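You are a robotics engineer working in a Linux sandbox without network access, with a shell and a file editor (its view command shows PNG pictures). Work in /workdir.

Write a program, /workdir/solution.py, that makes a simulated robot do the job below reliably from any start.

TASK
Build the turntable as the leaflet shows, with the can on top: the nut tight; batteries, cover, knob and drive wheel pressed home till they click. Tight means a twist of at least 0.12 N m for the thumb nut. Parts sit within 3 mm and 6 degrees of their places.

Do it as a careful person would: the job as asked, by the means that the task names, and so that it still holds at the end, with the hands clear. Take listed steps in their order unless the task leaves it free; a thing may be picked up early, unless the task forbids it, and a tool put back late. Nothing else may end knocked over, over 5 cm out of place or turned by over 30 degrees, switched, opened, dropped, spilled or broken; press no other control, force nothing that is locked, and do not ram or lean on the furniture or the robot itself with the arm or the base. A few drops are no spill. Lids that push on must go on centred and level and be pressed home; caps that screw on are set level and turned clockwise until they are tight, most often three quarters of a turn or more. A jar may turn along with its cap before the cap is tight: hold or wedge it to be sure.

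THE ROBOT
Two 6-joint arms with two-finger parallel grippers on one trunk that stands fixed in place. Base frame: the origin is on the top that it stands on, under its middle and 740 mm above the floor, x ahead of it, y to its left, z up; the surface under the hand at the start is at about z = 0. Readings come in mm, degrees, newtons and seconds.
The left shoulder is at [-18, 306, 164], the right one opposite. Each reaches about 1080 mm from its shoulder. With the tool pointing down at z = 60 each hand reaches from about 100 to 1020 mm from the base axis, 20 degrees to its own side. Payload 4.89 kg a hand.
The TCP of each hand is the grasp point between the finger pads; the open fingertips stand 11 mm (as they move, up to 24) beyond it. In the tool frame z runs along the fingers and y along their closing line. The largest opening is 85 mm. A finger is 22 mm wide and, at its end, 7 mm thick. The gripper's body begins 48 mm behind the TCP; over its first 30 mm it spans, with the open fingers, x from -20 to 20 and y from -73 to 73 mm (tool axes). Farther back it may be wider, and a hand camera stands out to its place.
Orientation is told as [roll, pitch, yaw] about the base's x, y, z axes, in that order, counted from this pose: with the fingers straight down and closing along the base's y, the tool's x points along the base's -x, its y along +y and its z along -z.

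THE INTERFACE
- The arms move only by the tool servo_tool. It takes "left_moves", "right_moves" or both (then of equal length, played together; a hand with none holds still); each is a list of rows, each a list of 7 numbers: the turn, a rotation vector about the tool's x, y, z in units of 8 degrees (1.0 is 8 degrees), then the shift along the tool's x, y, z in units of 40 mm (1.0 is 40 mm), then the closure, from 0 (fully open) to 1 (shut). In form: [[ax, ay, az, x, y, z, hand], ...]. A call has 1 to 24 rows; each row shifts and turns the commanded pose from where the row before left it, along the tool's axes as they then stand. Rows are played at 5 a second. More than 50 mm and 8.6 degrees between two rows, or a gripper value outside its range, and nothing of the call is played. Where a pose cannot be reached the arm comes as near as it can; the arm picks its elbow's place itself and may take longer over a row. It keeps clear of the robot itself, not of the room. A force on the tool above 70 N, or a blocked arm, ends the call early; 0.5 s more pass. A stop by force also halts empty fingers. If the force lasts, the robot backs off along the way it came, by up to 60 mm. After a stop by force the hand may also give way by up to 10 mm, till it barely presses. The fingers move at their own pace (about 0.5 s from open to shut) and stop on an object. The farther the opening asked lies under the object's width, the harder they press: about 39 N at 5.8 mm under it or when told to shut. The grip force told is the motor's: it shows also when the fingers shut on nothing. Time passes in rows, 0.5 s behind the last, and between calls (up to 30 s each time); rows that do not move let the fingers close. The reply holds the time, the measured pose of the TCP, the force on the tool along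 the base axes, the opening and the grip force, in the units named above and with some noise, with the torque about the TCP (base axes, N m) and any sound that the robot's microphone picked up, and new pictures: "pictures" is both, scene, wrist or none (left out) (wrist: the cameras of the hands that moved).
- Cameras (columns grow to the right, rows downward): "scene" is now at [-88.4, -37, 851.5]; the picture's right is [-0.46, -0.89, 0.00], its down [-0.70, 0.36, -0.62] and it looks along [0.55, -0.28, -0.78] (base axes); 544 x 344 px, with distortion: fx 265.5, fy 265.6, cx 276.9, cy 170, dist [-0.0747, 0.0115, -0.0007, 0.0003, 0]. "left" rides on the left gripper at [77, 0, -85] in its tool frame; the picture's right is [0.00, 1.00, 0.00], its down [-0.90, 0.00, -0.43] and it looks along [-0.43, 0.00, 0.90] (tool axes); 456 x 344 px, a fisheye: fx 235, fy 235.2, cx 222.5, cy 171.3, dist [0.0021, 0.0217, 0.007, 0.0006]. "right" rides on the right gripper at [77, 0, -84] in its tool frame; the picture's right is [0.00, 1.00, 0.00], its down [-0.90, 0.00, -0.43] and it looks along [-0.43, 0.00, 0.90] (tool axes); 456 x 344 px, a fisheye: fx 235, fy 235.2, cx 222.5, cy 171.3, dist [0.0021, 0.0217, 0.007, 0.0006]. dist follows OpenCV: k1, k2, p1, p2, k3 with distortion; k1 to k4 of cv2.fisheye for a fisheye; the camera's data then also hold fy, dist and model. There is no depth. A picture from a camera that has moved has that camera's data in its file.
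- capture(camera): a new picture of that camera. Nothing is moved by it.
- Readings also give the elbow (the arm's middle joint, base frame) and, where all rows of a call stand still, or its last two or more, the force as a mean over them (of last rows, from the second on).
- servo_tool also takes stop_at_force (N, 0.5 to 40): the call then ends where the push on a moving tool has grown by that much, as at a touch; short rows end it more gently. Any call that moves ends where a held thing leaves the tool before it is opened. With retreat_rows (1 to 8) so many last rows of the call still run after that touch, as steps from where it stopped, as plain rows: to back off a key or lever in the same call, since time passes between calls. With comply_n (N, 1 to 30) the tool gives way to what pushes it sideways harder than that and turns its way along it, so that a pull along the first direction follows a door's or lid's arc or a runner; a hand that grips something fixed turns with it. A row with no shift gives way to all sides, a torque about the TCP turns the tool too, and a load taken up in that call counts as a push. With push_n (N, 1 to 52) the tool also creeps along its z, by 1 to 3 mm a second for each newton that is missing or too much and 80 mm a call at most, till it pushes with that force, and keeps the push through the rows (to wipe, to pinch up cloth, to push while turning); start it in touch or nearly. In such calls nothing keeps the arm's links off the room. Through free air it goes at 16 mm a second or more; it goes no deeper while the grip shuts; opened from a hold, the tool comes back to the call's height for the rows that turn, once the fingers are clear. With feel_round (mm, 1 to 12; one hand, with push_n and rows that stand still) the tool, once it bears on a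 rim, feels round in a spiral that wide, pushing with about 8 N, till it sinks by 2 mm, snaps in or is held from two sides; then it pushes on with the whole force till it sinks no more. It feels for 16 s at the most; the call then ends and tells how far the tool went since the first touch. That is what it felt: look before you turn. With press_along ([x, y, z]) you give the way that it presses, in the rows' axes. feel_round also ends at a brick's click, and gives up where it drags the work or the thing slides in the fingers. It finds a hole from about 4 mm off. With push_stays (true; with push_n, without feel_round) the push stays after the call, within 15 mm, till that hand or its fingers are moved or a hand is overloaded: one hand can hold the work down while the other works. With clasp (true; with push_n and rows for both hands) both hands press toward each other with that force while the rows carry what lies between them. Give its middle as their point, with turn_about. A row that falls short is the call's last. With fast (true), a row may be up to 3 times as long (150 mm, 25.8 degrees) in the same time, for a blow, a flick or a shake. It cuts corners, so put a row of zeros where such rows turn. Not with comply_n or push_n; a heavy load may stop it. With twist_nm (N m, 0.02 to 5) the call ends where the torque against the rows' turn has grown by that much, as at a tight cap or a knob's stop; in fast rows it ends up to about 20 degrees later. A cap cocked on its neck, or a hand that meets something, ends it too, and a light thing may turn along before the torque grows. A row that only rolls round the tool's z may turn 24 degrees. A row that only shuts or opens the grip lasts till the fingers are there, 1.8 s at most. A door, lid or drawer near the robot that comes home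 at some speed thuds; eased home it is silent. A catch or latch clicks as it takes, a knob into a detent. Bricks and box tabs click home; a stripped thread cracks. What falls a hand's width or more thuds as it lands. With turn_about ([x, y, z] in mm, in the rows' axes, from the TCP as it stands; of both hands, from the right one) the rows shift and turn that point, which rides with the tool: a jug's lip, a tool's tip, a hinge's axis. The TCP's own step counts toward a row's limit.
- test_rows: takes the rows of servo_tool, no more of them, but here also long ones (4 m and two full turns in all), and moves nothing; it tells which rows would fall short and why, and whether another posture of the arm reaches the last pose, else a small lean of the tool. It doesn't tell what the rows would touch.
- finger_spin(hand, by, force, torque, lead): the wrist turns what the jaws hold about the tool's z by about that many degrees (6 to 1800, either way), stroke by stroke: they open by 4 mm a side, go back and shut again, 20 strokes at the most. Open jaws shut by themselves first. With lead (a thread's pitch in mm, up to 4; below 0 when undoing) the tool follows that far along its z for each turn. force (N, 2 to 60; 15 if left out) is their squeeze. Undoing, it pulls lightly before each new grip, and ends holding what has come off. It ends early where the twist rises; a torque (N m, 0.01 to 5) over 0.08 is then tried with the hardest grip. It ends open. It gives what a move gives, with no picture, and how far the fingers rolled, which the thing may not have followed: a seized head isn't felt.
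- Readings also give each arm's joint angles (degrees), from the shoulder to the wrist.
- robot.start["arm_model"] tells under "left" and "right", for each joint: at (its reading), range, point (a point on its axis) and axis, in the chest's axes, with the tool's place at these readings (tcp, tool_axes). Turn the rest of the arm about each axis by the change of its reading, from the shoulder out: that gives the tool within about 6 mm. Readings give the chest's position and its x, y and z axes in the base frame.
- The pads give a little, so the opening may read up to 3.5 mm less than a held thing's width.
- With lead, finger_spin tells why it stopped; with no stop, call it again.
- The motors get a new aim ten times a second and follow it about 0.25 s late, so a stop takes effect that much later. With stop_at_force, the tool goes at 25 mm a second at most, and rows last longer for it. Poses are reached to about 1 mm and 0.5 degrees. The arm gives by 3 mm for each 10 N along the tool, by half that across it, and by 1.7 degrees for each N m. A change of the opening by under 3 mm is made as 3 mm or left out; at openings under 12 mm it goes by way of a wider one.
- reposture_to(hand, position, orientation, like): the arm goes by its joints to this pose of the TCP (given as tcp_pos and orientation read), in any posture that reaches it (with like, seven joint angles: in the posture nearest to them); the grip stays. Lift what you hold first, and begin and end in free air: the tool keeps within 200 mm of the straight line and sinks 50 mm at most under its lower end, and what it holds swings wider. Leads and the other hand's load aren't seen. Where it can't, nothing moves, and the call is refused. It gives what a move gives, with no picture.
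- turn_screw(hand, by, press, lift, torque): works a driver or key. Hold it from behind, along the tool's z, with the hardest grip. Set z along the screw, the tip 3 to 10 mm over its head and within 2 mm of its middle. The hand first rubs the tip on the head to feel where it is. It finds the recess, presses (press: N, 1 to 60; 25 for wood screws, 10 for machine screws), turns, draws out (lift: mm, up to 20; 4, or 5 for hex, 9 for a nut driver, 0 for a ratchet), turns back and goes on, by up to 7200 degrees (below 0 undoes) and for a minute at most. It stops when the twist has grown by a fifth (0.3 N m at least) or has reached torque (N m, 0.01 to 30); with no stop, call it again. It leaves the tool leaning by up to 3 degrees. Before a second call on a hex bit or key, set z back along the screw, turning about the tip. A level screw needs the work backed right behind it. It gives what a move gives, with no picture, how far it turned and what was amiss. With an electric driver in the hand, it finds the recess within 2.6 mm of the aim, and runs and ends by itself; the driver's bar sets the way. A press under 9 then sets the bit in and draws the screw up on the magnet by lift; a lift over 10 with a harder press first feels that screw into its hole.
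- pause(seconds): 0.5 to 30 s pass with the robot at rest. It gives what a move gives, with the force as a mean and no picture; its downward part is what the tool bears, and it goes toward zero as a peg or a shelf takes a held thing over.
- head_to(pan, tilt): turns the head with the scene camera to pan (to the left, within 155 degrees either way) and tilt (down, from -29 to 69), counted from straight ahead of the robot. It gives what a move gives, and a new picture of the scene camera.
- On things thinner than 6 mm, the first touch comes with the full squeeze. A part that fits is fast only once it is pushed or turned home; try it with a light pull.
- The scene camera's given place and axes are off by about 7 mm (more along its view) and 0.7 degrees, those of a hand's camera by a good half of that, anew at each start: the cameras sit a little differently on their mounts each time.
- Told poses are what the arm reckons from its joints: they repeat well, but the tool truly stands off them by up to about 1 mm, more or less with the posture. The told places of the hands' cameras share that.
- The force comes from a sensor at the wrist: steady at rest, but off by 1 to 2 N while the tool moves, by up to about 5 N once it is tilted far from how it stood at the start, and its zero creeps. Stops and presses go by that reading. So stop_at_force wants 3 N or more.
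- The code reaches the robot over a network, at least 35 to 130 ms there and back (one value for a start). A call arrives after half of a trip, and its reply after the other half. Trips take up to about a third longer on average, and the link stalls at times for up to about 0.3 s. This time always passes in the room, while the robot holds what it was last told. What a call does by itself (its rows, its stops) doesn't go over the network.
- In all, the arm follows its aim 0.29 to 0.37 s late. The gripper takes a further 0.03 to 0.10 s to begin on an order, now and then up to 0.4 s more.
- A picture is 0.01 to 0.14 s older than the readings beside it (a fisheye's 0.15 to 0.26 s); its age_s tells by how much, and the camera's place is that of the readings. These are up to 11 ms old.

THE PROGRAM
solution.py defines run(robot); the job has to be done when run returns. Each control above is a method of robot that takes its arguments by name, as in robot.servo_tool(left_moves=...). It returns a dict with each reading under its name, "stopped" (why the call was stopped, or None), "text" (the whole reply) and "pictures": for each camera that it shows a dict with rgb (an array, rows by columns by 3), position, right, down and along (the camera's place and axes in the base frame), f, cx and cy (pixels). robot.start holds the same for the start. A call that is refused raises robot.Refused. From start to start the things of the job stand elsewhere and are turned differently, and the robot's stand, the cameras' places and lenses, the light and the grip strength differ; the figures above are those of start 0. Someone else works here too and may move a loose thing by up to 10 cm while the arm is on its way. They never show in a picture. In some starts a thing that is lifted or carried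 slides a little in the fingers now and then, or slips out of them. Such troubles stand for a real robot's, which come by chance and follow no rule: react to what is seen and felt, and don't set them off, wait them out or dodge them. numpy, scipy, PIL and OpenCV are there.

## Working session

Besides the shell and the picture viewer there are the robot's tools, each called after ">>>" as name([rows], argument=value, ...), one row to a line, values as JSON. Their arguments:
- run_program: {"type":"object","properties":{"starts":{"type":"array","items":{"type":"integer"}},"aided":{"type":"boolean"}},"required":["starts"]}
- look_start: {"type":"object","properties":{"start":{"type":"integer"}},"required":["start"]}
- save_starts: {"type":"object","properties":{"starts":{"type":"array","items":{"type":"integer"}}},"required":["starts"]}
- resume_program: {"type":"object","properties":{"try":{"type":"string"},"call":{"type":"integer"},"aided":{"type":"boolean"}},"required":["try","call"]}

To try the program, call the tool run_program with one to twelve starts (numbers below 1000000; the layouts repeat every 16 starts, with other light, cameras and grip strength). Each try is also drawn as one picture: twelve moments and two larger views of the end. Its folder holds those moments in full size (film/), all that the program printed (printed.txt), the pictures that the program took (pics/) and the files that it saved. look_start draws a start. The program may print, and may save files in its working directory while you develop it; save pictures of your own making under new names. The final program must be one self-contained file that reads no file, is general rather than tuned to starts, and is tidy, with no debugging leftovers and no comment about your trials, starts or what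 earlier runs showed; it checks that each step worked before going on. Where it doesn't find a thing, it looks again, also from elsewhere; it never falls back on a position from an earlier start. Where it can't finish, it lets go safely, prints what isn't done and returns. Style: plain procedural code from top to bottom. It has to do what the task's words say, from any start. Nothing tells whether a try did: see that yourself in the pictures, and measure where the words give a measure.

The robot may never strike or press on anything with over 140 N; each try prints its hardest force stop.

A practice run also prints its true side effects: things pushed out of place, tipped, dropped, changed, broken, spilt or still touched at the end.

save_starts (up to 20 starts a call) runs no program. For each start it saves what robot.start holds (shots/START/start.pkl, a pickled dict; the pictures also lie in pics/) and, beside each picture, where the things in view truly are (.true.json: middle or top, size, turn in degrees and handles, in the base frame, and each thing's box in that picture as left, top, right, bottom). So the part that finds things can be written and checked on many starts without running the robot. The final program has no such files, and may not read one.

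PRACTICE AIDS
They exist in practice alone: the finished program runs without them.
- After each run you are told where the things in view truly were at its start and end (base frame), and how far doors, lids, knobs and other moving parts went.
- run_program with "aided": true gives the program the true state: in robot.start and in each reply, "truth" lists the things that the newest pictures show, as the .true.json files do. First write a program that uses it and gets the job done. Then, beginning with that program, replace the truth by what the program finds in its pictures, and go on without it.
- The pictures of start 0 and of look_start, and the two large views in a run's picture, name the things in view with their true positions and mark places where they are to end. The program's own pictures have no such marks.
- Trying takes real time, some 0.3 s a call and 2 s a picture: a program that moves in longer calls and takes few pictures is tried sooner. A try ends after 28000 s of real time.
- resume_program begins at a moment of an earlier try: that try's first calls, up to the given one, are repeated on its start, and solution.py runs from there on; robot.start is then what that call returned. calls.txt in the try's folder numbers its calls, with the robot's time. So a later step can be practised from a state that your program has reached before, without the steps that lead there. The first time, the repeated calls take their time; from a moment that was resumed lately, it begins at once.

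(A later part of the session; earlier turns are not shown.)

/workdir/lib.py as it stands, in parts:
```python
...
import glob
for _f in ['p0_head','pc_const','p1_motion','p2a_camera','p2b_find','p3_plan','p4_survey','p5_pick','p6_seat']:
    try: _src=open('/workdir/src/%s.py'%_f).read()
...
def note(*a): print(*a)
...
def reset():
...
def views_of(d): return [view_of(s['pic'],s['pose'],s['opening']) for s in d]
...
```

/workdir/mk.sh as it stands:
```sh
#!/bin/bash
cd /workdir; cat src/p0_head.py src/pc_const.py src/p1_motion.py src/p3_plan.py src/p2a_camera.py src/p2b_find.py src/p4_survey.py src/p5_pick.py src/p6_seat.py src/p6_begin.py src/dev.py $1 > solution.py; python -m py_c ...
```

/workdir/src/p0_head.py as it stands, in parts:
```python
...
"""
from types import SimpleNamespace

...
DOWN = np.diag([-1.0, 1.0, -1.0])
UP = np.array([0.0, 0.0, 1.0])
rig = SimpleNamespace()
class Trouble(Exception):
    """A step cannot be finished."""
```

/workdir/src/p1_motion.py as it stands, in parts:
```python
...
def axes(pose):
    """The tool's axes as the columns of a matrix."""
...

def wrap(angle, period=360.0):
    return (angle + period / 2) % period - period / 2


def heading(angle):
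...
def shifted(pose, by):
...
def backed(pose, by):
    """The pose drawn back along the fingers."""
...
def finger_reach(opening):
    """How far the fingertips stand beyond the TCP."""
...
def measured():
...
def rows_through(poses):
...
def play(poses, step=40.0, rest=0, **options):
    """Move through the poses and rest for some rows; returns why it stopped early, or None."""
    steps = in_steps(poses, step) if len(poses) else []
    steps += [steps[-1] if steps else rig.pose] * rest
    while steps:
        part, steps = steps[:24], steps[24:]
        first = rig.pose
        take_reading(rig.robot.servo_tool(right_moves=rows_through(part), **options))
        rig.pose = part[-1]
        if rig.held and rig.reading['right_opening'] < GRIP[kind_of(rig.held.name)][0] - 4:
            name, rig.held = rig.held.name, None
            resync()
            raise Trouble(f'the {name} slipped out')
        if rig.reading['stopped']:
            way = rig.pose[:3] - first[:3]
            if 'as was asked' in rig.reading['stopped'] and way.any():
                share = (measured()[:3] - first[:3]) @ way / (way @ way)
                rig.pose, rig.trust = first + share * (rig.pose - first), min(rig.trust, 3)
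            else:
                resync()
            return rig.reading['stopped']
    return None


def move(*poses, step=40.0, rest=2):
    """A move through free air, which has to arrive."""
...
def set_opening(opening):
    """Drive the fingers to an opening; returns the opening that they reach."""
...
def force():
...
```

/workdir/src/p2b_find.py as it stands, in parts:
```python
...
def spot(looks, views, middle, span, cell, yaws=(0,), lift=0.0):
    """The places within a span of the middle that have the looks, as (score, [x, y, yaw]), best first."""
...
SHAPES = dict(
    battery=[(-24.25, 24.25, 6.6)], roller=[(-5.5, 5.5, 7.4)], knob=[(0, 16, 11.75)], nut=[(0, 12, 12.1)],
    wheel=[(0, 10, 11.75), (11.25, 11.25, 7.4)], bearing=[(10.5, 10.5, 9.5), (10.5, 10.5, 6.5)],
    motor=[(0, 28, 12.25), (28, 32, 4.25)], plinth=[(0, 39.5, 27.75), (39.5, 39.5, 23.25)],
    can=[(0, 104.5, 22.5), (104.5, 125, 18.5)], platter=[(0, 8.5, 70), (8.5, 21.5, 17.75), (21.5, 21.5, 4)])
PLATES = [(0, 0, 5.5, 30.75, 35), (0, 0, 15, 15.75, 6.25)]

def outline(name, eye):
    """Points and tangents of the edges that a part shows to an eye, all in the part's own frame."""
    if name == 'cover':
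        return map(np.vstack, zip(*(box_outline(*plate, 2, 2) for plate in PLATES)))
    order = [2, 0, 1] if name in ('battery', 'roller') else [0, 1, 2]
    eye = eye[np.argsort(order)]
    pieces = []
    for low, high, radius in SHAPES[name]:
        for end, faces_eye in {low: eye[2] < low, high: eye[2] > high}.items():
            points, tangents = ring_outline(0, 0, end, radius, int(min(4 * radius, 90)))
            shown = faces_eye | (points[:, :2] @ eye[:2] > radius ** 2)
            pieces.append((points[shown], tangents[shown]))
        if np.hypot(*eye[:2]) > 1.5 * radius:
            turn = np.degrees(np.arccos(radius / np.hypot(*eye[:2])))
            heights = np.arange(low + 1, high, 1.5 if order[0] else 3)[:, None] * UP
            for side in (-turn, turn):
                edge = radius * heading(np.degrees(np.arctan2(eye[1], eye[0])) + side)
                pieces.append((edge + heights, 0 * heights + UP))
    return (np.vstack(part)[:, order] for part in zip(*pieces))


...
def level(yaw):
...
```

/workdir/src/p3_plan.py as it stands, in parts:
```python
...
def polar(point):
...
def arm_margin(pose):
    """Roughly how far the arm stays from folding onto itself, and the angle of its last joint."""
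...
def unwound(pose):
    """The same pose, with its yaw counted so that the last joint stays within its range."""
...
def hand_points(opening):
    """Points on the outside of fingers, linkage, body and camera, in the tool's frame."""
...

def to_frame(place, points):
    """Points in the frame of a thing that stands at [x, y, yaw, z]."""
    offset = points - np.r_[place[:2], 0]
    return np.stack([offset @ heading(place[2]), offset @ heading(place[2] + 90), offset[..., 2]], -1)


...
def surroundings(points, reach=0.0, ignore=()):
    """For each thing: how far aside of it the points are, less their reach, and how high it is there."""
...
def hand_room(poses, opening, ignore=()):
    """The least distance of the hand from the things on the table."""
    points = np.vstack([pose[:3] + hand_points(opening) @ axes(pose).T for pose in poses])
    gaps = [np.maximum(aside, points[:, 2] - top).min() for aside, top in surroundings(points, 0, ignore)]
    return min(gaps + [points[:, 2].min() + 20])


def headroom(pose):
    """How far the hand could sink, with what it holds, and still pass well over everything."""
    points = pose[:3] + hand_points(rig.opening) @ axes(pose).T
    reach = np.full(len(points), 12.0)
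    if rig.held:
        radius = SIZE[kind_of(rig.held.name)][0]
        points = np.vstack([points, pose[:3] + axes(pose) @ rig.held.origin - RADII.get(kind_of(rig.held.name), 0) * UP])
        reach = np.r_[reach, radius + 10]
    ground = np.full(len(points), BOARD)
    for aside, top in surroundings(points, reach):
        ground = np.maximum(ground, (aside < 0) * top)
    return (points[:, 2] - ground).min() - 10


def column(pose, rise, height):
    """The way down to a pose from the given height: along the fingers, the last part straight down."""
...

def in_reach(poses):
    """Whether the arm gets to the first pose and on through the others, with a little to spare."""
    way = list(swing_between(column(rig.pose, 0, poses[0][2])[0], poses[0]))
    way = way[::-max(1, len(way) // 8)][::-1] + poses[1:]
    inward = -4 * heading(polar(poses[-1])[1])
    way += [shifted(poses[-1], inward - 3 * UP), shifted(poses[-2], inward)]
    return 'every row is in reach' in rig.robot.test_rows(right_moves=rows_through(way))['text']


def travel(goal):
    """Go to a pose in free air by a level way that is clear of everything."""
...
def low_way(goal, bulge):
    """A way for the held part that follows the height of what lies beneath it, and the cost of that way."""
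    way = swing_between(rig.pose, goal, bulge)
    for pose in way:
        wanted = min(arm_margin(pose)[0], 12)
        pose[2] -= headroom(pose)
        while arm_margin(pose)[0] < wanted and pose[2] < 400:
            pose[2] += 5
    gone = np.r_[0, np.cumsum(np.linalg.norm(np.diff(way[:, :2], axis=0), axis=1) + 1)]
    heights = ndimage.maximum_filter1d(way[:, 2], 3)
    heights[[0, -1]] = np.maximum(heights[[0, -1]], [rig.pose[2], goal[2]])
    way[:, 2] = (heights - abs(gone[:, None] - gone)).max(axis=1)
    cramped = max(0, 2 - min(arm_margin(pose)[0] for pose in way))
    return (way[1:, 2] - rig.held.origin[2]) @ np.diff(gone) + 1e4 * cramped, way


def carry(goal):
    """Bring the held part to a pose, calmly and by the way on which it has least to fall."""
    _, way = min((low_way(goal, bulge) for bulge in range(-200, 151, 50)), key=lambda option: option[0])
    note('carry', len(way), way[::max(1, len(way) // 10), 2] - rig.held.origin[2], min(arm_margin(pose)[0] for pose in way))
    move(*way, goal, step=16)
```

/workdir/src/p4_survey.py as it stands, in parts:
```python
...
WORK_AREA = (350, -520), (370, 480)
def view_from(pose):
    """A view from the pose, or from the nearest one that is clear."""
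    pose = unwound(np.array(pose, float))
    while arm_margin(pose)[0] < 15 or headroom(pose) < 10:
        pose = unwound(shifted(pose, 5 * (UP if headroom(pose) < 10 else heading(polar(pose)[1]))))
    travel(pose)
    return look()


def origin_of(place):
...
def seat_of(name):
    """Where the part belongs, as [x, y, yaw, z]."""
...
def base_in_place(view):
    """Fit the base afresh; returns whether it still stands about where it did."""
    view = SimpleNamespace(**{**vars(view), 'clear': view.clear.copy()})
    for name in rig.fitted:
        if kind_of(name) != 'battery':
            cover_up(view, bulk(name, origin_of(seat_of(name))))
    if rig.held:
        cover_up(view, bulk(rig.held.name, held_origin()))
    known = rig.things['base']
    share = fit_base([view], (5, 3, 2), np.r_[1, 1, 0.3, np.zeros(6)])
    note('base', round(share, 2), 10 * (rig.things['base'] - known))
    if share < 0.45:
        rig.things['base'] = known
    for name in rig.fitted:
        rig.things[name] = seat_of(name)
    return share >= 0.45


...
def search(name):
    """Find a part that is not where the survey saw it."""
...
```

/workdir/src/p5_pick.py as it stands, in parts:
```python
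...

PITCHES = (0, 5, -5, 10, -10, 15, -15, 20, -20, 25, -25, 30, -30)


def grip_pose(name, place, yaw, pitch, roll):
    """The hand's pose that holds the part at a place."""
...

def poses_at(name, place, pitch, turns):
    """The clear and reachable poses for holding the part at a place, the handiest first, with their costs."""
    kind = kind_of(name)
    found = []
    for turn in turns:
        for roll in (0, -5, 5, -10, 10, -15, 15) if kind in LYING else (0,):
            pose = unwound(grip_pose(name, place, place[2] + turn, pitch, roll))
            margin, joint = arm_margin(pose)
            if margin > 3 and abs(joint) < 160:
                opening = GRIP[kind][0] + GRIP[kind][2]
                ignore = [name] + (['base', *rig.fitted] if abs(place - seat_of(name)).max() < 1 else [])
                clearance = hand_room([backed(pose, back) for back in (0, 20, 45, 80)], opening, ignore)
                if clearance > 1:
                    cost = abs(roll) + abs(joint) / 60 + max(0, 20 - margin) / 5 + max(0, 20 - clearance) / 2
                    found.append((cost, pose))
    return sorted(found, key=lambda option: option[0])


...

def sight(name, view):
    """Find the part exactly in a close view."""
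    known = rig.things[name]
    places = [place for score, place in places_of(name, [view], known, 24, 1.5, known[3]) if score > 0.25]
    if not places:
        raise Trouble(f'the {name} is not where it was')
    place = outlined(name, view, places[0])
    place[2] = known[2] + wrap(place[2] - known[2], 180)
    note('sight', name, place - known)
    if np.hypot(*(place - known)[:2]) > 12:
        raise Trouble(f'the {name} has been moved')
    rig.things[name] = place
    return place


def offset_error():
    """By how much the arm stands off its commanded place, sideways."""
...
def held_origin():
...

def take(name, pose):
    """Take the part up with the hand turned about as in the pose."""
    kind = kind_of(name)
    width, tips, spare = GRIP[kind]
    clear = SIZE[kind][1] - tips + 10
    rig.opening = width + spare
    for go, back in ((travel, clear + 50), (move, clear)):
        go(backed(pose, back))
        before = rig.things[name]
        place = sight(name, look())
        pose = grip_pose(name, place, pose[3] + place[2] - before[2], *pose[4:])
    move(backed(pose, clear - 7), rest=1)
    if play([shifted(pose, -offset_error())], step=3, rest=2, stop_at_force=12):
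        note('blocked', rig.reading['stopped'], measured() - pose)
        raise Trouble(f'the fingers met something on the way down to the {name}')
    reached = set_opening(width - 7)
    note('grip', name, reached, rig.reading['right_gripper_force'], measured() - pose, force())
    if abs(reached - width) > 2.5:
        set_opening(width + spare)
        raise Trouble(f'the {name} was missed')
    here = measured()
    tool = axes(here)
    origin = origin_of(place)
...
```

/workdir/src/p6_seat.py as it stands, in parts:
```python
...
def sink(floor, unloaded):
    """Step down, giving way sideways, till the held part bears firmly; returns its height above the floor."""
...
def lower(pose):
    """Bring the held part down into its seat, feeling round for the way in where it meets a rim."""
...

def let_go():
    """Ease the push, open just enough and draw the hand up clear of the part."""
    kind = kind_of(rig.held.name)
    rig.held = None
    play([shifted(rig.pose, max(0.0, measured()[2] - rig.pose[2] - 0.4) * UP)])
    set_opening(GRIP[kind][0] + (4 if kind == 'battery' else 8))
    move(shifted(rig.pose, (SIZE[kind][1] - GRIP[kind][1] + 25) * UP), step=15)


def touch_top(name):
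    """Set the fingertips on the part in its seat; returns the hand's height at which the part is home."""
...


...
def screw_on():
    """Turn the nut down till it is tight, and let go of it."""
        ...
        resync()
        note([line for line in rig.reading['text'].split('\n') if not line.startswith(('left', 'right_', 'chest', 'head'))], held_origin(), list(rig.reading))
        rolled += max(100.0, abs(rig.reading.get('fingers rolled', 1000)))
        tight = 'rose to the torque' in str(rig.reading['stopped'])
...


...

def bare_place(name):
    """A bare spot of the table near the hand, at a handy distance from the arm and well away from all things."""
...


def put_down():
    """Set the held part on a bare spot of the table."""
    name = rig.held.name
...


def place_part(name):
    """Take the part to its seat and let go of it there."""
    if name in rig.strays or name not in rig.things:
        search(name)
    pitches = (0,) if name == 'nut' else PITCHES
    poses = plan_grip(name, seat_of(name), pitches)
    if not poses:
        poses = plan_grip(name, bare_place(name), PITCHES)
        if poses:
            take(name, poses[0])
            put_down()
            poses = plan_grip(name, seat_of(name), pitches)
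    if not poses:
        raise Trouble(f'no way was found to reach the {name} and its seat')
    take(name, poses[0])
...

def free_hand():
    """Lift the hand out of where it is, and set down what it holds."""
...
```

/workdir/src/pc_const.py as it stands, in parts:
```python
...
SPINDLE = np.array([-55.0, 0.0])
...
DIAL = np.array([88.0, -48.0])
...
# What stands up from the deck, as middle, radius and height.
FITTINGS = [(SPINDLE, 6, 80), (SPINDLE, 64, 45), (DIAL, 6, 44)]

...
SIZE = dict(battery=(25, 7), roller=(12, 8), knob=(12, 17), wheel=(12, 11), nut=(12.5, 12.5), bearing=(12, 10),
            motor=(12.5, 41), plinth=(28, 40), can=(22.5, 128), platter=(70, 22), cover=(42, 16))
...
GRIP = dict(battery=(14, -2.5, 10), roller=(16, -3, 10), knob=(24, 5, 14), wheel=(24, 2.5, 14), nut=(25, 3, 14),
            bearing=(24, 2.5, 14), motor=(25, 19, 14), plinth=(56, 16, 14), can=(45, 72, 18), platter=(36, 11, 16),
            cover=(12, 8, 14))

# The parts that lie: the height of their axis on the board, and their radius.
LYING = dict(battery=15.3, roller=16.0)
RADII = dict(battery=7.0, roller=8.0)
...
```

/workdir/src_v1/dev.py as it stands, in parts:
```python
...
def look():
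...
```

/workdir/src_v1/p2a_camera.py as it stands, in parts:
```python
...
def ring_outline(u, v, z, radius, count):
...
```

```bash
cd /workdir && python - <<'E'
def sub(path,*pairs):
    s=open(path).read()
    for a,b in pairs:
        assert s.count(a)==1,(path,a,s.count(a))
        s=s.replace(a,b)
    open(path,'w').write(s)
def between(path,a,b,new):
    s=open(path).read(); i=s.index(a); j=s.index(b,i) if b else len(s)
    open(path,'w').write(s[:i]+new+s[j:])
open('ed.py','w').write('''def sub(path,*pairs):
    s=open(path).read()
    for a,b in pairs:
        assert s.count(a)==1,(path,a,s.count(a))
        s=s.replace(a,b)
    open(path,'w').write(s)
def between(path,a,b,new):
    s=open(path).read(); i=s.index(a); j=s.index(b,i) if b else len(s)
    open(path,'w').write(s[:i]+new+s[j:])
''')
sub('src/pc_const.py',("FITTINGS = [(SPINDLE, 6, 80), (SPINDLE, 64, 45), (DIAL, 6, 44)]","FITTINGS = [(SPINDLE, 7, 80), (DIAL, 6, 44)] + [(SPINDLE + way, 12, 45) for way in ((50, 0), (-50, 0), (0, 50), (0, -50))]"))
sub('src/p1_motion.py',("GRIP[kind_of(rig.held.name)][0] - 4","rig.held.width - 4"),
("def wrap(angle,","def pose_with(tool):\n    \"\"\"A pose at the origin with the given axes.\"\"\"\n    yaw, roll, pitch = Rotation.from_matrix(tool @ DOWN).as_euler('ZXY', degrees=True)\n    return np.array([0, 0, 0, yaw, pitch, roll])\n\n\ndef wrap(angle,"))
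sub('src/p3_plan.py',
("def to_frame(place, points):",'''def arm_points(pose, opening):
    """Points on the outside of hand and wrist at a pose."""
    wrist = [(x, y, z) for x in (-45, 45) for y in (-45, 45) for z in (-200, -290)]
    return pose[:3] + np.vstack([hand_points(opening), wrist]) @ axes(pose).T


def held_points(pose, held):
    """Points on the outside of a held part at a pose of the hand."""
    return pose[:3] + (held.origin + hull(kind_of(held.name)) @ held.frame.T) @ axes(pose).T


def to_frame(place, points):'''),
("np.vstack([pose[:3] + hand_points(opening) @ axes(pose).T for pose in poses])","np.vstack([arm_points(pose, opening) for pose in poses])"),
("    points = pose[:3] + hand_points(rig.opening) @ axes(pose).T\n","    points = arm_points(pose, rig.opening)\n"),
('''        radius = SIZE[kind_of(rig.held.name)][0]
        points = np.vstack([points, pose[:3] + axes(pose) @ rig.held.origin - RADII.get(kind_of(rig.held.name), 0) * UP])
        reach = np.r_[reach, radius + 10]
''','''        load = held_points(pose, rig.held)
        foot = np.r_[load[:, :2].mean(axis=0), load[:, 2].min()]
        points = np.vstack([points, foot])
        reach = np.r_[reach, np.hypot(*(load - foot).T[:2]).max() + 12]
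'''),
("wanted = min(arm_margin(pose)[0], 12)","wanted = min(arm_margin(pose)[0], 25)"),
('''    cramped = max(0, 2 - min(arm_margin(pose)[0] for pose in way))
    return (way[1:, 2] - rig.held.origin[2]) @ np.diff(gone) + 1e4 * cramped, way
''','''    return (way[1:, 2] - rig.held.origin[2]) @ np.diff(gone), way
'''),
('''    _, way = min((low_way(goal, bulge) for bulge in range(-200, 151, 50)), key=lambda option: option[0])
''','''    for _, way in sorted((low_way(goal, bulge) for bulge in range(-200, 151, 50)), key=lambda option: option[0]):
        if playable(way[::len(way) // 24 + 1]):
            break
'''),
('''def in_reach(poses):''','''def playable(poses):
    return 'every row is in reach' in rig.robot.test_rows(right_moves=rows_through(poses))['text']


def in_reach(poses):'''),
("    return 'every row is in reach' in rig.robot.test_rows(right_moves=rows_through(way))['text']\n","    return playable(way)\n"))
sub('src/p2b_find.py',("def outline(name, eye):",'''@functools.cache
def hull(kind):
    """Points on the rims of a part, in its own frame."""
    if kind == 'cover':
        return np.array([(i * u, j * v, z) for _, _, top, u, v in PLATES for z in (0, top) for i in (-1, 1) for j in (-1, 1)])
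    points = np.vstack([ring_outline(0, 0, end, radius, 16)[0] for *ends, radius in SHAPES[kind] for end in ends])
    return points[:, [2, 0, 1]] if kind in LYING else points


def outline(name, eye):'''))
sub('src/p0_head.py',("from types import","import functools\nfrom types import"))
sub('src/p4_survey.py',("while arm_margin(pose)[0] < 15 or","while arm_margin(pose)[0] < 22 or"))
between('src/p5_pick.py',"def poses_at(","def sight(",'''def awkwardness(pose, opening, ignore):
    """A cost for reaching down to a pose; infinite where arm or hand would not be clear."""
    margin, joint = arm_margin(pose)
    if margin < 3 or abs(joint) > 160:
        return np.inf
    clearance = hand_room([backed(pose, back) for back in (0, 20, 45, 80)], opening, ignore)
    return np.inf if clearance < 1 else abs(joint) / 60 + max(0, 30 - margin) / 3 + max(0, 20 - clearance) / 2


def handiest(options, rise):
    """The cheapest of the (cost, pose) options that the arm reaches, down from above."""
    for cost, pose in sorted(options, key=lambda option: option[0])[:5]:
        if cost < np.inf and in_reach(column(pose, rise, 130 + rise)):
            return cost, pose
    return np.inf, None


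def grips_at(name, place, pitch, turns, ignore):
    """The poses for holding the part at a place, with their costs."""
    kind = kind_of(name)
    poses = [unwound(grip_pose(name, place, place[2] + turn, pitch, roll))
             for turn in turns for roll in (range(-15, 16, 5) if kind in LYING else (0,))]
    return [(abs(pose[5]) + awkwardness(pose, GRIP[kind][0] + GRIP[kind][2], ignore), pose) for pose in poses]


def plan_grip(name):
    """Poses for taking the part and for seating it, with the same lean, so that it stays level; or None."""
    ways = dict(battery=[[0], [180]], cover=[[0], [180]], roller=[[0, 180]]).get(kind_of(name), [range(0, 360, 15)])
    least, best = np.inf, None
    for pitch in (0,) if name == 'nut' else sorted(range(-35, 36, 5), key=abs):
        for turns in ways:
            if 1.5 * abs(pitch) < least:
                taking, first = handiest(grips_at(name, rig.things[name], pitch, turns, [name]), 0)
                seating, last = handiest(grips_at(name, seat_of(name), pitch, turns, [name, 'base', *rig.fitted]), 20)
                if 1.5 * abs(pitch) + taking + seating < least:
                    least, best = 1.5 * abs(pitch) + taking + seating, (first, last)
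    note('plan', name, best)
    return best


''')
sub('src/p5_pick.py',("PITCHES = (0, 5, -5, 10, -10, 15, -15, 20, -20, 25, -25, 30, -30)\n\n\n",""))
between('src/p5_pick.py',"def take(",None,'''def seize(name, pose, width, origin, frame):
    """Go down to the pose, grip the part and lift it a little."""
    if play([shifted(pose, -offset_error())], step=3, rest=2, stop_at_force=12):
        note('blocked', rig.reading['stopped'], measured() - pose)
        raise Trouble(f'the fingers met something on the way down to the {name}')
    opening = rig.opening
    reached = set_opening(width - 7)
    note('grip', name, reached, rig.reading['right_gripper_force'], measured() - pose, force())
    if abs(reached - width) > 2.5:
        set_opening(opening)
        raise Trouble(f'the {name} was missed')
    here = measured()
    tool = axes(here)
    middle = origin + frame @ [0, 0, HOLD[kind_of(name)]]
    origin = origin - tool[:, 1] * ((middle - here[:3]) @ tool[:, 1])
    rig.held = SimpleNamespace(name=name, width=width, origin=(origin - here[:3]) @ tool, frame=tool.T @ frame)
    rig.things.pop(name, None)
    move(shifted(rig.pose, 20 * UP), step=12, rest=1)


def take(name, pose):
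    """Take the part up with the hand turned about as in the pose."""
    kind = kind_of(name)
    width, tips, spare = GRIP[kind]
    clear = SIZE[kind][1] - tips + 10
    rig.opening = width + spare
    for go, back in ((travel, clear + 50), (move, clear)):
        go(backed(pose, back))
        before = rig.things[name]
        place = sight(name, look())
        pose = grip_pose(name, place, pose[3] + place[2] - before[2], *pose[4:])
    move(backed(pose, clear - 7), rest=1)
    seize(name, pose, width, origin_of(place), level(pose[3]))
''')
sub('src/pc_const.py',("# The parts that lie:",'''# For a part that has to be set right: where along its z it is held, and its length if that fits between the pads.
HOLD = dict(battery=0, roller=0, knob=8.5, wheel=5.5, nut=6, bearing=5, motor=16, plinth=20, can=80, platter=16, cover=11)
LENGTH = dict(battery=50, roller=24, knob=17, wheel=11, nut=12.5, bearing=10, plinth=40)

# The parts that lie:'''))
between('src/p6_seat.py',"def bare_place(","def free_hand(",'''def place_part(name):
    """Take the part to its seat and let go of it there."""
    first, last = grip_for(name)
    take(name, first)
    rig.clicked = False
    lower(last)
    tight = name != 'nut' or screw_on()
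    let_go()
    rig.things[name] = seat_of(name)
    rig.fitted.append(name)
    return tight


''')
between('src/p6_seat.py',"def let_go(","def touch_top(",'''def let_go():
    """Ease the push, open just enough and draw the hand up clear of the part."""
    held, rig.held = rig.held, None
    top = held_points(measured(), held)[:, 2].max()
    play([shifted(rig.pose, max(0.0, measured()[2] - rig.pose[2] - 0.4) * UP)])
    set_opening(held.width + (4 if kind_of(held.name) == 'battery' else 8))
    move(shifted(rig.pose, (top + 30 - arm_points(rig.pose, rig.opening)[:, 2].min()) * UP), step=15)


''')
sub('src/p6_seat.py',("        put_down()\n","        set_down(setting_pose(rig.held, axes(rig.pose), bare_place(rig.held.name))[1])\n"),("rig.reading.get('fingers rolled', 1000)","rig.reading['fingers rolled']"),(", held_origin(), list(rig.reading))",", held_origin())"))
open('src/p6_stray.py','w').write('''

# ---------------------------------------------------------------- setting a stray part right

def bare_place(name):
    """A bare spot of the table near the hand, at a handy distance from the arm and well away from all things."""
    radius = max(SIZE[kind_of(name)][0], SIZE[kind_of(name)][1] / 2)
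    places = []
    for score, place in spot([('table', 0, 0, radius + 35)], rig.views, *WORK_AREA, 8):
        point = np.r_[place[:2], 0]
        space = min(aside.min() for aside, _ in surroundings(point[None], radius, [name]))
        if score > 0.8 and space > 20 and 330 < polar(point)[0] < 600:
            places.append((np.hypot(*(point - rig.pose[:3])[:2]) - 8 * min(space, 90), point))
    if not places:
        raise Trouble('there is no bare spot on the table')
    return min(places, key=lambda option: option[0])[1]


def axis_of(name, frame):
    return frame[:, 0 if kind_of(name) in LYING else 2]


def resting(held, tool, point):
    """The pose, with the given axes, at which the held part rests on the table at a point."""
    pose = pose_with(tool)
    load = held_points(pose, held)
    return unwound(shifted(pose, point - np.r_[load[:, :2].mean(axis=0), load[:, 2].min()]))


def setting_pose(held, tool, point):
    """Cost and pose for setting the held part down, turned about the vertical so that it lies across the arm."""
    options = []
    for turn in range(0, 360, 20):
        pose = resting(held, level(turn) @ tool, point)
        facing = axes(pose) @ held.frame
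        if kind_of(held.name) in ('battery', 'cover'):
            askew = 1 + facing[1, 0]
        else:
            askew = abs(axis_of(held.name, facing) @ heading(polar(point)[1]))
        options.append((20 * askew + awkwardness(pose, held.width + 8, [held.name]), pose))
    return handiest(options, 20)


def set_down(pose):
    """Set the held part on the table."""
    if pose is None:
        raise Trouble(f'no way was found to set the {rig.held.name} down')
    carry(shifted(pose, 14 * UP))
    unloaded = force()
    play([shifted(pose, UP)], step=1.8, rest=2, stop_at_force=5)
    sink((pose[:3] + axes(pose) @ rig.held.origin)[2], unloaded)
    let_go()


def turning_grips(name, origin, frame, turn):
    """Grips in which the fingertips stay clear of the table both before and after a turn, as (cost, pose, held)."""
    kind, axis = kind_of(name), axis_of(name, frame)
    if kind == 'cover':
        lines = [frame[:, 1]]
    elif abs(axis[2]) > 0.98:
        lines = [np.cross(heading(angle), axis) for angle in range(0, 180, 15)]
    else:
        lines = [np.cross(UP, axis)]
    middle = origin + frame @ [0, 0, HOLD[kind]]
    floors = [((origin + hull(kind) @ frame.T - middle) @ way.T)[:, 2].min() for way in (np.eye(3), turn)]
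    grips = []
    for line, width in [(line, GRIP[kind][0]) for line in lines] + [(axis, LENGTH[kind])] * (kind in LENGTH):
        for side, pitch in itertools.product((-1, 1), range(-50, 51, 5)):
            y = side * line / np.linalg.norm(line)
            x = np.cross(UP, y)
            if abs(y[2]) > 0.6:
                continue
            z = Rotation.from_rotvec(pitch * y, degrees=True).apply(np.cross(x, y) / np.linalg.norm(x))
            tool = np.array([np.cross(y, z), y, z]).T
            leans = -tool[2, 2], -(turn @ tool)[2, 2]
            if min(leans) < 0.64:
                continue
            tips = np.array([(a, b, 0) for a in (-11, 11) for b in (-width / 2 - 7, width / 2 + 7)])
            for aside in range(-6, 7, 2):
                for depth in range(14, -1, -1):
                    corners = (tips + [aside, 0, depth]) @ tool.T
                    clear = corners[:, 2].min() - floors[0], (corners @ turn.T)[:, 2].min() - floors[1]
                    if min(clear) > 0.8 and (corners @ frame)[:, 2].min() + HOLD[kind] > PLATE.get(kind, -99):
                        pose = unwound(shifted(pose_with(tool), middle + tool @ [aside, 0, depth - finger_reach(width)]))
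                        held = SimpleNamespace(name=name, width=width, origin=(origin - pose[:3]) @ tool, frame=tool.T @ frame)
                        cost = 30 * (1 - min(leans)) + abs(aside) / 2 + 2 * max(0, 5 - depth) + 8 * (line is axis)
                        grips.append((cost, pose, held))
                        break
    return grips


def set_right(name, origin, frame, tilts=None):
    """Take the part as it lies and set it on a bare spot, turned as far toward upright as one grip allows."""
    axis, point = axis_of(name, frame), bare_place(name)
    tilt = np.degrees(np.arccos(np.clip(axis[2], -1, 1)))
    for wanted in tilts or ((90,) if kind_of(name) in LYING else (0 if tilt < 105 else 90, 90 * round(tilt / 90))):
        hinges = [np.cross(axis, UP)] if abs(axis[2]) < 0.98 else [heading(angle) for angle in range(0, 360, 30)]
        options = []
        for hinge in hinges:
            goal = Rotation.from_rotvec(-wanted * hinge / np.linalg.norm(hinge), degrees=True).apply(UP)
            turn = Rotation.align_vectors([goal], [axis])[0].as_matrix()
            options += [(cost, pose, held, turn) for cost, pose, held in turning_grips(name, origin, frame, turn)]
        note('set right', name, round(tilt), wanted, len(options))
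        options = [(cost + awkwardness(pose, held.width + 8, [name]), pose, held, turn)
                   for cost, pose, held, turn in sorted(options, key=lambda option: option[0])[:1500]]
        for cost, pose, held, turn in sorted(options, key=lambda option: option[0])[:12]:
            last = setting_pose(held, turn @ axes(pose), point)[1] if cost < np.inf else None
            if last is not None and in_reach(column(pose, 0, 130)):
                note('  grip', round(cost, 1), pose, last, held.origin, held.width)
                rig.opening = held.width + 8
                back = 10 - ((held_points(pose, held) - pose[:3]) @ axes(pose)[:, 2]).min() + 24
                travel(backed(pose, back + 30))
                move(backed(pose, back))
                seize(name, pose, held.width, origin, frame)
                set_down(last)
                return last[:3] + axes(last) @ held.origin, axes(last) @ held.frame
    raise Trouble(f'no way was found to take the {name} as it lies')


def grip_for(name):
    if name in rig.strays or name not in rig.things:
        search(name)
    poses = plan_grip(name)
    if not poses:
        raise Trouble(f'no way was found to reach the {name} and its seat')
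    return poses
''')
sub('src/p0_head.py',("import functools\n","import functools\nimport itertools\n"))
sub('src/pc_const.py',("# The parts that lie:","# The height of the plate beneath a handle or hub.\nPLATE = dict(cover=6.5, platter=9.5)\n\n# The parts that lie:"))
sub('mk.sh',("src/p6_seat.py","src/p6_seat.py src/p6_stray.py"))
sub('lib.py',("'p6_seat']","'p6_seat','p6_stray']"))
E
cat > t14.py <<'E'
from lib import *
import lib
reset()
d=pickle.load(open('runs/019_start0/shots.pkl','rb'))
rig.mount=d[20]['mount']; rig.things=dict(d[11]['things']); rig.views=views_of(d[:5])
class R:
    def test_rows(self,**k): return dict(text='every row is in reach')
rig.robot=R(); rig.opening=40; rig.pose=np.array([300,-700,200,0,0,0.])
for f in ('move','travel','seize','set_down'): setattr(lib,f,lambda *a,**k: None)
for name in ['knob','wheel','nut','bearing','motor','plinth','can']:
    o,f=origin_of(rig.things[name]),level(0)
    for tl in ([90],[180],None,None):
        t=time.time()
        try: o,f=set_right(name,o,f,tl); print(name,o,f[:,2],round(time.time()-t,1))
        except Trouble as e: print(e,time.time()-t); break
for name in ['cover','platter','battery 1','roller 1']:
    o,f=set_right(name,origin_of(rig.things[name]),level(rig.things[name][2])); print(name,o,f[:,0],f[:,2])
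E
python t14.py | cut -c1-170
```

```text
set right knob 0 90 152
  grip 19.5 [ 254.   -746.58   25.91  -90.     45.      0.  ] [ 306.49 -733.72   26.33   50.    -45.     -0.  ] [-8.01 -0.   28.63] 24
knob [ 323.14 -713.87   11.75] [-0.64 -0.77  0.  ] 1.3
set right knob 90 180 10
  grip 30.3 [ 329.64 -706.12   24.76 -130.    -50.      0.  ] [ 309.64 -729.97   26.12 -130.     40.      0.  ] [ 3.46  0.   16.11] 24
knob [ 318. -720.   16.] [ 0. -0. -1.] 0.1
set right knob 180 90 104
  grip 20.4 [ 310.36 -733.24   25.62 -120.     45.      0.  ] [ 304.5  -731.32   26.86   40.    -45.      0.  ] [ 4.01  0.   17.61] 24
knob [ 311.87 -725.14   11.57] [0.77 0.64 0.  ] 1.1
set right knob 90 0 12
set right knob 90 90 556
  grip 3.2 [ 314.03 -723.33   27.19 -140.     20.      0.  ] [ 314.03 -723.33   27.19 -140.     20.      0.  ] [-7.99 -0.   13.72] 24
knob [ 311.87 -725.14   11.57] [ 0.77  0.64 -0.  ] 0.9
set right wheel 0 90 8
  grip 23.8 [ 264.   -798.24   25.28  -90.     50.      0.  ] [ 303.14 -728.58   25.99   30.    -40.      0.  ] [-10.21  -0.    27.16] 24
wheel [ 325.04 -715.94   11.75] [-0.87 -0.5   0.  ] 0.8
set right wheel 90 180 4
no way was found to take the wheel as it lies 0.03947305679321289
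set right nut 0 90 48
  grip 25.6 [ 246.   -693.84   25.5   -90.     45.      0.  ] [ 305.47 -734.94   25.94   50.    -45.     -0.  ] [-8.24 -0.   27.82] 25
nut [ 321.86 -715.4    12.1 ] [-0.64 -0.77  0.  ] 0.7
set right nut 90 180 4
  grip 31.6 [ 330.53 -705.06   25.94 -130.    -45.      0.  ] [ 304.37 -722.4    25.5  -170.     45.      0.  ] [ 0.24  0.   19.33] 25
nut [ 318. -720.   12.] [-0. -0. -1.] 0.1
set right nut 180 90 48
  grip 23.8 [ 306.01 -726.92   25.5  -150.     45.      0.  ] [ 305.47 -734.94   25.93   50.    -45.     -0.  ] [ 0.24 -0.   19.33] 25
nut [ 314.14 -724.6    12.09] [0.64 0.77 0.  ] 0.7
set right nut 90 0 4
  grip 31.6 [ 330.53 -705.06   25.93 -130.    -45.      0.  ] [ 304.37 -722.4    25.5  -170.     45.      0.  ] [-8.24  0.   27.82] 25
nut [ 318. -720.    0.] [-0.  0.  1.] 0.1
set right bearing 0 90 0
no way was found to take the bearing as it lies 0.6911070346832275Traceback (most recent call last):
  File "/workdir/t14.py", line 14, in <module>
    try: o,f=set_right(name,o,f,tl); print(name,o,f[:,2],round(time.time()-t,1))
             ~~~~~~~~~^^^^^^^^^^^^^
  File "/workdir/src/p6_stray.py", line 102, in set_right
    options += [(cost, pose, held, turn) for cost, pose, held in turning_grips(name, origin, frame, turn)]
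                                                                 ~~~~~~~~~~~~~^^^^^^^^^^^^^^^^^^^^^^^^^^^
  File "/workdir/src/p6_stray.py", line 67, in turning_grips
    for line, width in [(line, GRIP[kind][0]) for line in lines] + [(axis, LENGTH[kind])] * (kind in LENGTH):
                                                                           ~~~~~~^^^^^^
KeyError: 'motor'
```

```bash
cd /workdir; ls; ls src exp; cat mk.sh; wc -l src/*; cat src/p0_head.py src/pc_const.py src/p1_motion.py
```

```text
__pycache__
cal.pkl
cal0.npy
data.py
ed.py
exp
fitgeo.py
geo.py
kin.py
lib.py
mk.sh
mont.py
o1.txt
o2.txt
pics
reachfit.py
reachfit2.py
runs
sh2.py
shots
show.py
solution.py
src
src_v1
start0
t1.py
t10.py
t11.py
t12.py
t13.py
t14.py
t2.py
t3.py
t4.py
t5.py
t6.py
t7.py
t8.py
t9.py
v
exp:
d1.py
d2.py
d3.py
d4.py
d5.py
e1.py
e2.py
e3.py
e4.py
e5.py
e6.py
e7.py
lib0.py
lib1.py
r1.py

src:
dev.py
p0_head.py
p1_motion.py
p2a_camera.py
p2b_find.py
p3_plan.py
p4_survey.py
p5_pick.py
p6_begin.py
p6_seat.py
p6_stray.py
pc_const.py
#!/bin/bash
cd /workdir; cat src/p0_head.py src/pc_const.py src/p1_motion.py src/p3_plan.py src/p2a_camera.py src/p2b_find.py src/p4_survey.py src/p5_pick.py src/p6_seat.py src/p6_stray.py src/p6_begin.py src/dev.py $1 > solution.py; python -m py_compile solution.py
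   19 src/dev.py
   23 src/p0_head.py
  131 src/p1_motion.py
  145 src/p2a_camera.py
  144 src/p2b_find.py
  173 src/p3_plan.py
  221 src/p4_survey.py
  111 src/p5_pick.py
   12 src/p6_begin.py
  177 src/p6_seat.py
  126 src/p6_stray.py
   47 src/pc_const.py
 1329 total
"""Builds the display turntable with the right arm, in the order of the leaflet.

Lengths are in mm, angles in degrees. A pose of the hand is [x, y, z, yaw, pitch, roll]: the TCP,
the turn about the vertical, the lean about the closing line, and the lean across it.
"""
import functools
import itertools
from types import SimpleNamespace

import cv2
import numpy as np
from scipy import ndimage
from scipy.optimize import least_squares, linear_sum_assignment
from scipy.spatial.transform import Rotation

DOWN = np.diag([-1.0, 1.0, -1.0])
UP = np.array([0.0, 0.0, 1.0])

rig = SimpleNamespace()


class Trouble(Exception):
    """A step cannot be finished."""


# ---------------------------------------------------------------- the kit

# The base in its own frame: u along its length toward the battery well, v toward its back.
DECK = 32.0
SPINDLE = np.array([-55.0, 0.0])
SOCKET = np.array([5.3, 56.1])
DIAL = np.array([88.0, -48.0])
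WELL = np.array([88.0, 38.0])
BOARD = 10.0

# What stands up from the deck, as middle, radius and height.
FITTINGS = [(SPINDLE, 7, 80), (DIAL, 6, 44)] + [(SPINDLE + way, 12, 45) for way in ((50, 0), (-50, 0), (0, 50), (0, -50))]

# Each part's seat as u, v, z and yaw, in the order of the leaflet.
SEATS = {
    'battery 1': (88, 50.5, 20.4, 0), 'battery 2': (88, 25.5, 20.4, 0), 'knob': (*DIAL, 34, 0), 'cover': (*WELL, 30, 0),
    'motor': (*SOCKET, 14, 0), 'wheel': (*SOCKET, 46.5, 0),
    'roller 1': (-5, 0, 41, 0), 'roller 2': (-105, 0, 41, 0), 'roller 3': (-55, 50, 41, 90),
    'roller 4': (-55, -50, 41, 90), 'bearing': (*SPINDLE, 38.7, 0), 'platter': (*SPINDLE, 49, 0),
    'nut': (*SPINDLE, 72, 0), 'plinth': (*SPINDLE, 57, 0), 'can': (*SPINDLE, 90, 0)}

# Radius and height of each kind of part above its origin: the middle of those that lie, else the middle of the foot.
SIZE = dict(battery=(25, 7), roller=(12, 8), knob=(12, 17), wheel=(12, 11), nut=(12.5, 12.5), bearing=(12, 10),
            motor=(12.5, 41), plinth=(28, 40), can=(22.5, 128), platter=(70, 22), cover=(42, 16))

# Width between the pads, height of the fingertips above the origin, and how much wider the fingers come down.
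GRIP = dict(battery=(14, -2.5, 10), roller=(16, -3, 10), knob=(24, 5, 14), wheel=(24, 2.5, 14), nut=(25, 3, 14),
            bearing=(24, 2.5, 14), motor=(25, 19, 14), plinth=(56, 16, 14), can=(45, 72, 18), platter=(36, 11, 16),
            cover=(12, 8, 14))

# For a part that has to be set right: where along its z it is held, and its length if that fits between the pads.
HOLD = dict(battery=0, roller=0, knob=8.5, wheel=5.5, nut=6, bearing=5, motor=16, plinth=20, can=80, platter=16, cover=11)
LENGTH = dict(battery=50, roller=24, knob=17, wheel=11, nut=12.5, bearing=10, plinth=40)

# The height of the plate beneath a handle or hub.
PLATE = dict(cover=6.5, platter=9.5)

# The parts that lie: the height of their axis on the board, and their radius.
LYING = dict(battery=15.3, roller=16.0)
RADII = dict(battery=7.0, roller=8.0)
TABLE_RGB = np.array([0.85, 1.0, 0.83], np.float32)


def kind_of(name):
    return name.split()[0]


# ---------------------------------------------------------------- moving the hand

def axes(pose):
    """The tool's axes as the columns of a matrix."""
    return Rotation.from_euler('ZXY', [pose[3], pose[5], pose[4]], degrees=True).as_matrix() @ DOWN


def pose_with(tool):
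    """A pose at the origin with the given axes."""
    yaw, roll, pitch = Rotation.from_matrix(tool @ DOWN).as_euler('ZXY', degrees=True)
    return np.array([0, 0, 0, yaw, pitch, roll])


def wrap(angle, period=360.0):
    return (angle + period / 2) % period - period / 2


def heading(angle):
    return np.array([np.cos(np.radians(angle)), np.sin(np.radians(angle)), 0.0])


def shifted(pose, by):
    return np.r_[pose[:3] + by, pose[3:]]


def backed(pose, by):
    """The pose drawn back along the fingers."""
    return shifted(pose, -by * axes(pose)[:, 2])


def finger_reach(opening):
    """How far the fingertips stand beyond the TCP."""
    return 24.0 - 13.0 * (opening / 85.0) ** 2.8


def measured():
    turn = Rotation.from_euler('xyz', rig.reading['right_orientation'], degrees=True)
    yaw, roll, pitch = turn.as_euler('ZXY', degrees=True)
    return np.r_[rig.reading['right_tcp_pos'], rig.pose[3] + wrap(yaw - rig.pose[3]), pitch, roll]


def rows_through(poses):
    rows, last = [], rig.pose
    for pose in poses:
        frame = axes(last)
        turn = Rotation.from_matrix(frame.T @ axes(pose)).as_rotvec(degrees=True)
        row = np.r_[turn / 8, frame.T @ (pose[:3] - last[:3]) / 40, 1 - rig.opening / 85]
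        rows.append([float(value) for value in row.round(6)])
        last = pose
    return rows


def in_steps(poses, step):
    """Even steps along the way from the commanded pose through the given ones."""
    way = np.array([rig.pose, *poses])
    legs = np.diff(way, axis=0)
    rows = np.maximum(np.linalg.norm(legs[:, :3], axis=1) / step, np.linalg.norm(legs[:, 3:], axis=1) / 7.5)
    marks = np.r_[0, np.cumsum(rows + 1e-9)]
    at = np.linspace(0, marks[-1], int(np.ceil(marks[-1])) + 1)[1:]
    return list(np.array([np.interp(at, marks, column) for column in way.T]).T)


def take_reading(reading):
    rig.reading = reading
    rig.clicked = rig.clicked or any(word in str(reading.get('heard')) for word in ('snap', 'click'))


def resync():
    """Take the measured pose for the commanded one, after the robot has changed that itself."""
    rig.pose, rig.trust = measured(), 1


def play(poses, step=40.0, rest=0, **options):
    """Move through the poses and rest for some rows; returns why it stopped early, or None."""
    steps = in_steps(poses, step) if len(poses) else []
    steps += [steps[-1] if steps else rig.pose] * rest
    while steps:
        part, steps = steps[:24], steps[24:]
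        first = rig.pose
        take_reading(rig.robot.servo_tool(right_moves=rows_through(part), **options))
        rig.pose = part[-1]
        if rig.held and rig.reading['right_opening'] < rig.held.width - 4:
            name, rig.held = rig.held.name, None
            resync()
            raise Trouble(f'the {name} slipped out')
        if rig.reading['stopped']:
            way = rig.pose[:3] - first[:3]
            if 'as was asked' in rig.reading['stopped'] and way.any():
                share = (measured()[:3] - first[:3]) @ way / (way @ way)
                rig.pose, rig.trust = first + share * (rig.pose - first), min(rig.trust, 3)
            else:
                resync()
            return rig.reading['stopped']
    return None


def move(*poses, step=40.0, rest=2):
    """A move through free air, which has to arrive."""
    stopped = play(poses, step, rest)
    if stopped:
        raise Trouble(f'the arm was stopped ({stopped})')
    error = measured() - rig.pose
    if np.abs(error).max() > 4:
        resync()
        raise Trouble('the arm fell short of its aim')
    if rest:
        rig.trust = min(rig.trust + 1, 10)
        rig.pose = rig.pose + error / rig.trust


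def set_opening(opening):
    """Drive the fingers to an opening; returns the opening that they reach."""
    rig.opening = float(np.clip(opening, 0, 85))
    play([], rest=2)
    return rig.reading['right_opening']


def force():
    return np.array(rig.reading['right_ft_force'])


def park_left_arm(start):
    """Take the left hand up and to its own side, out of the right arm's way."""
    x, y, z = start['left_tcp_pos']
    frame = Rotation.from_euler('xyz', start['left_orientation'], degrees=True).as_matrix() @ DOWN
    rows = []
    for shift, count in (([0, 0, 370 - z], 4), ([380 - x, 260 - y, 0], 14)):
        rows += [[0, 0, 0, *map(float, frame.T @ shift / 40 / count), 0]] * count
    take_reading(rig.robot.servo_tool(left_moves=rows))
```

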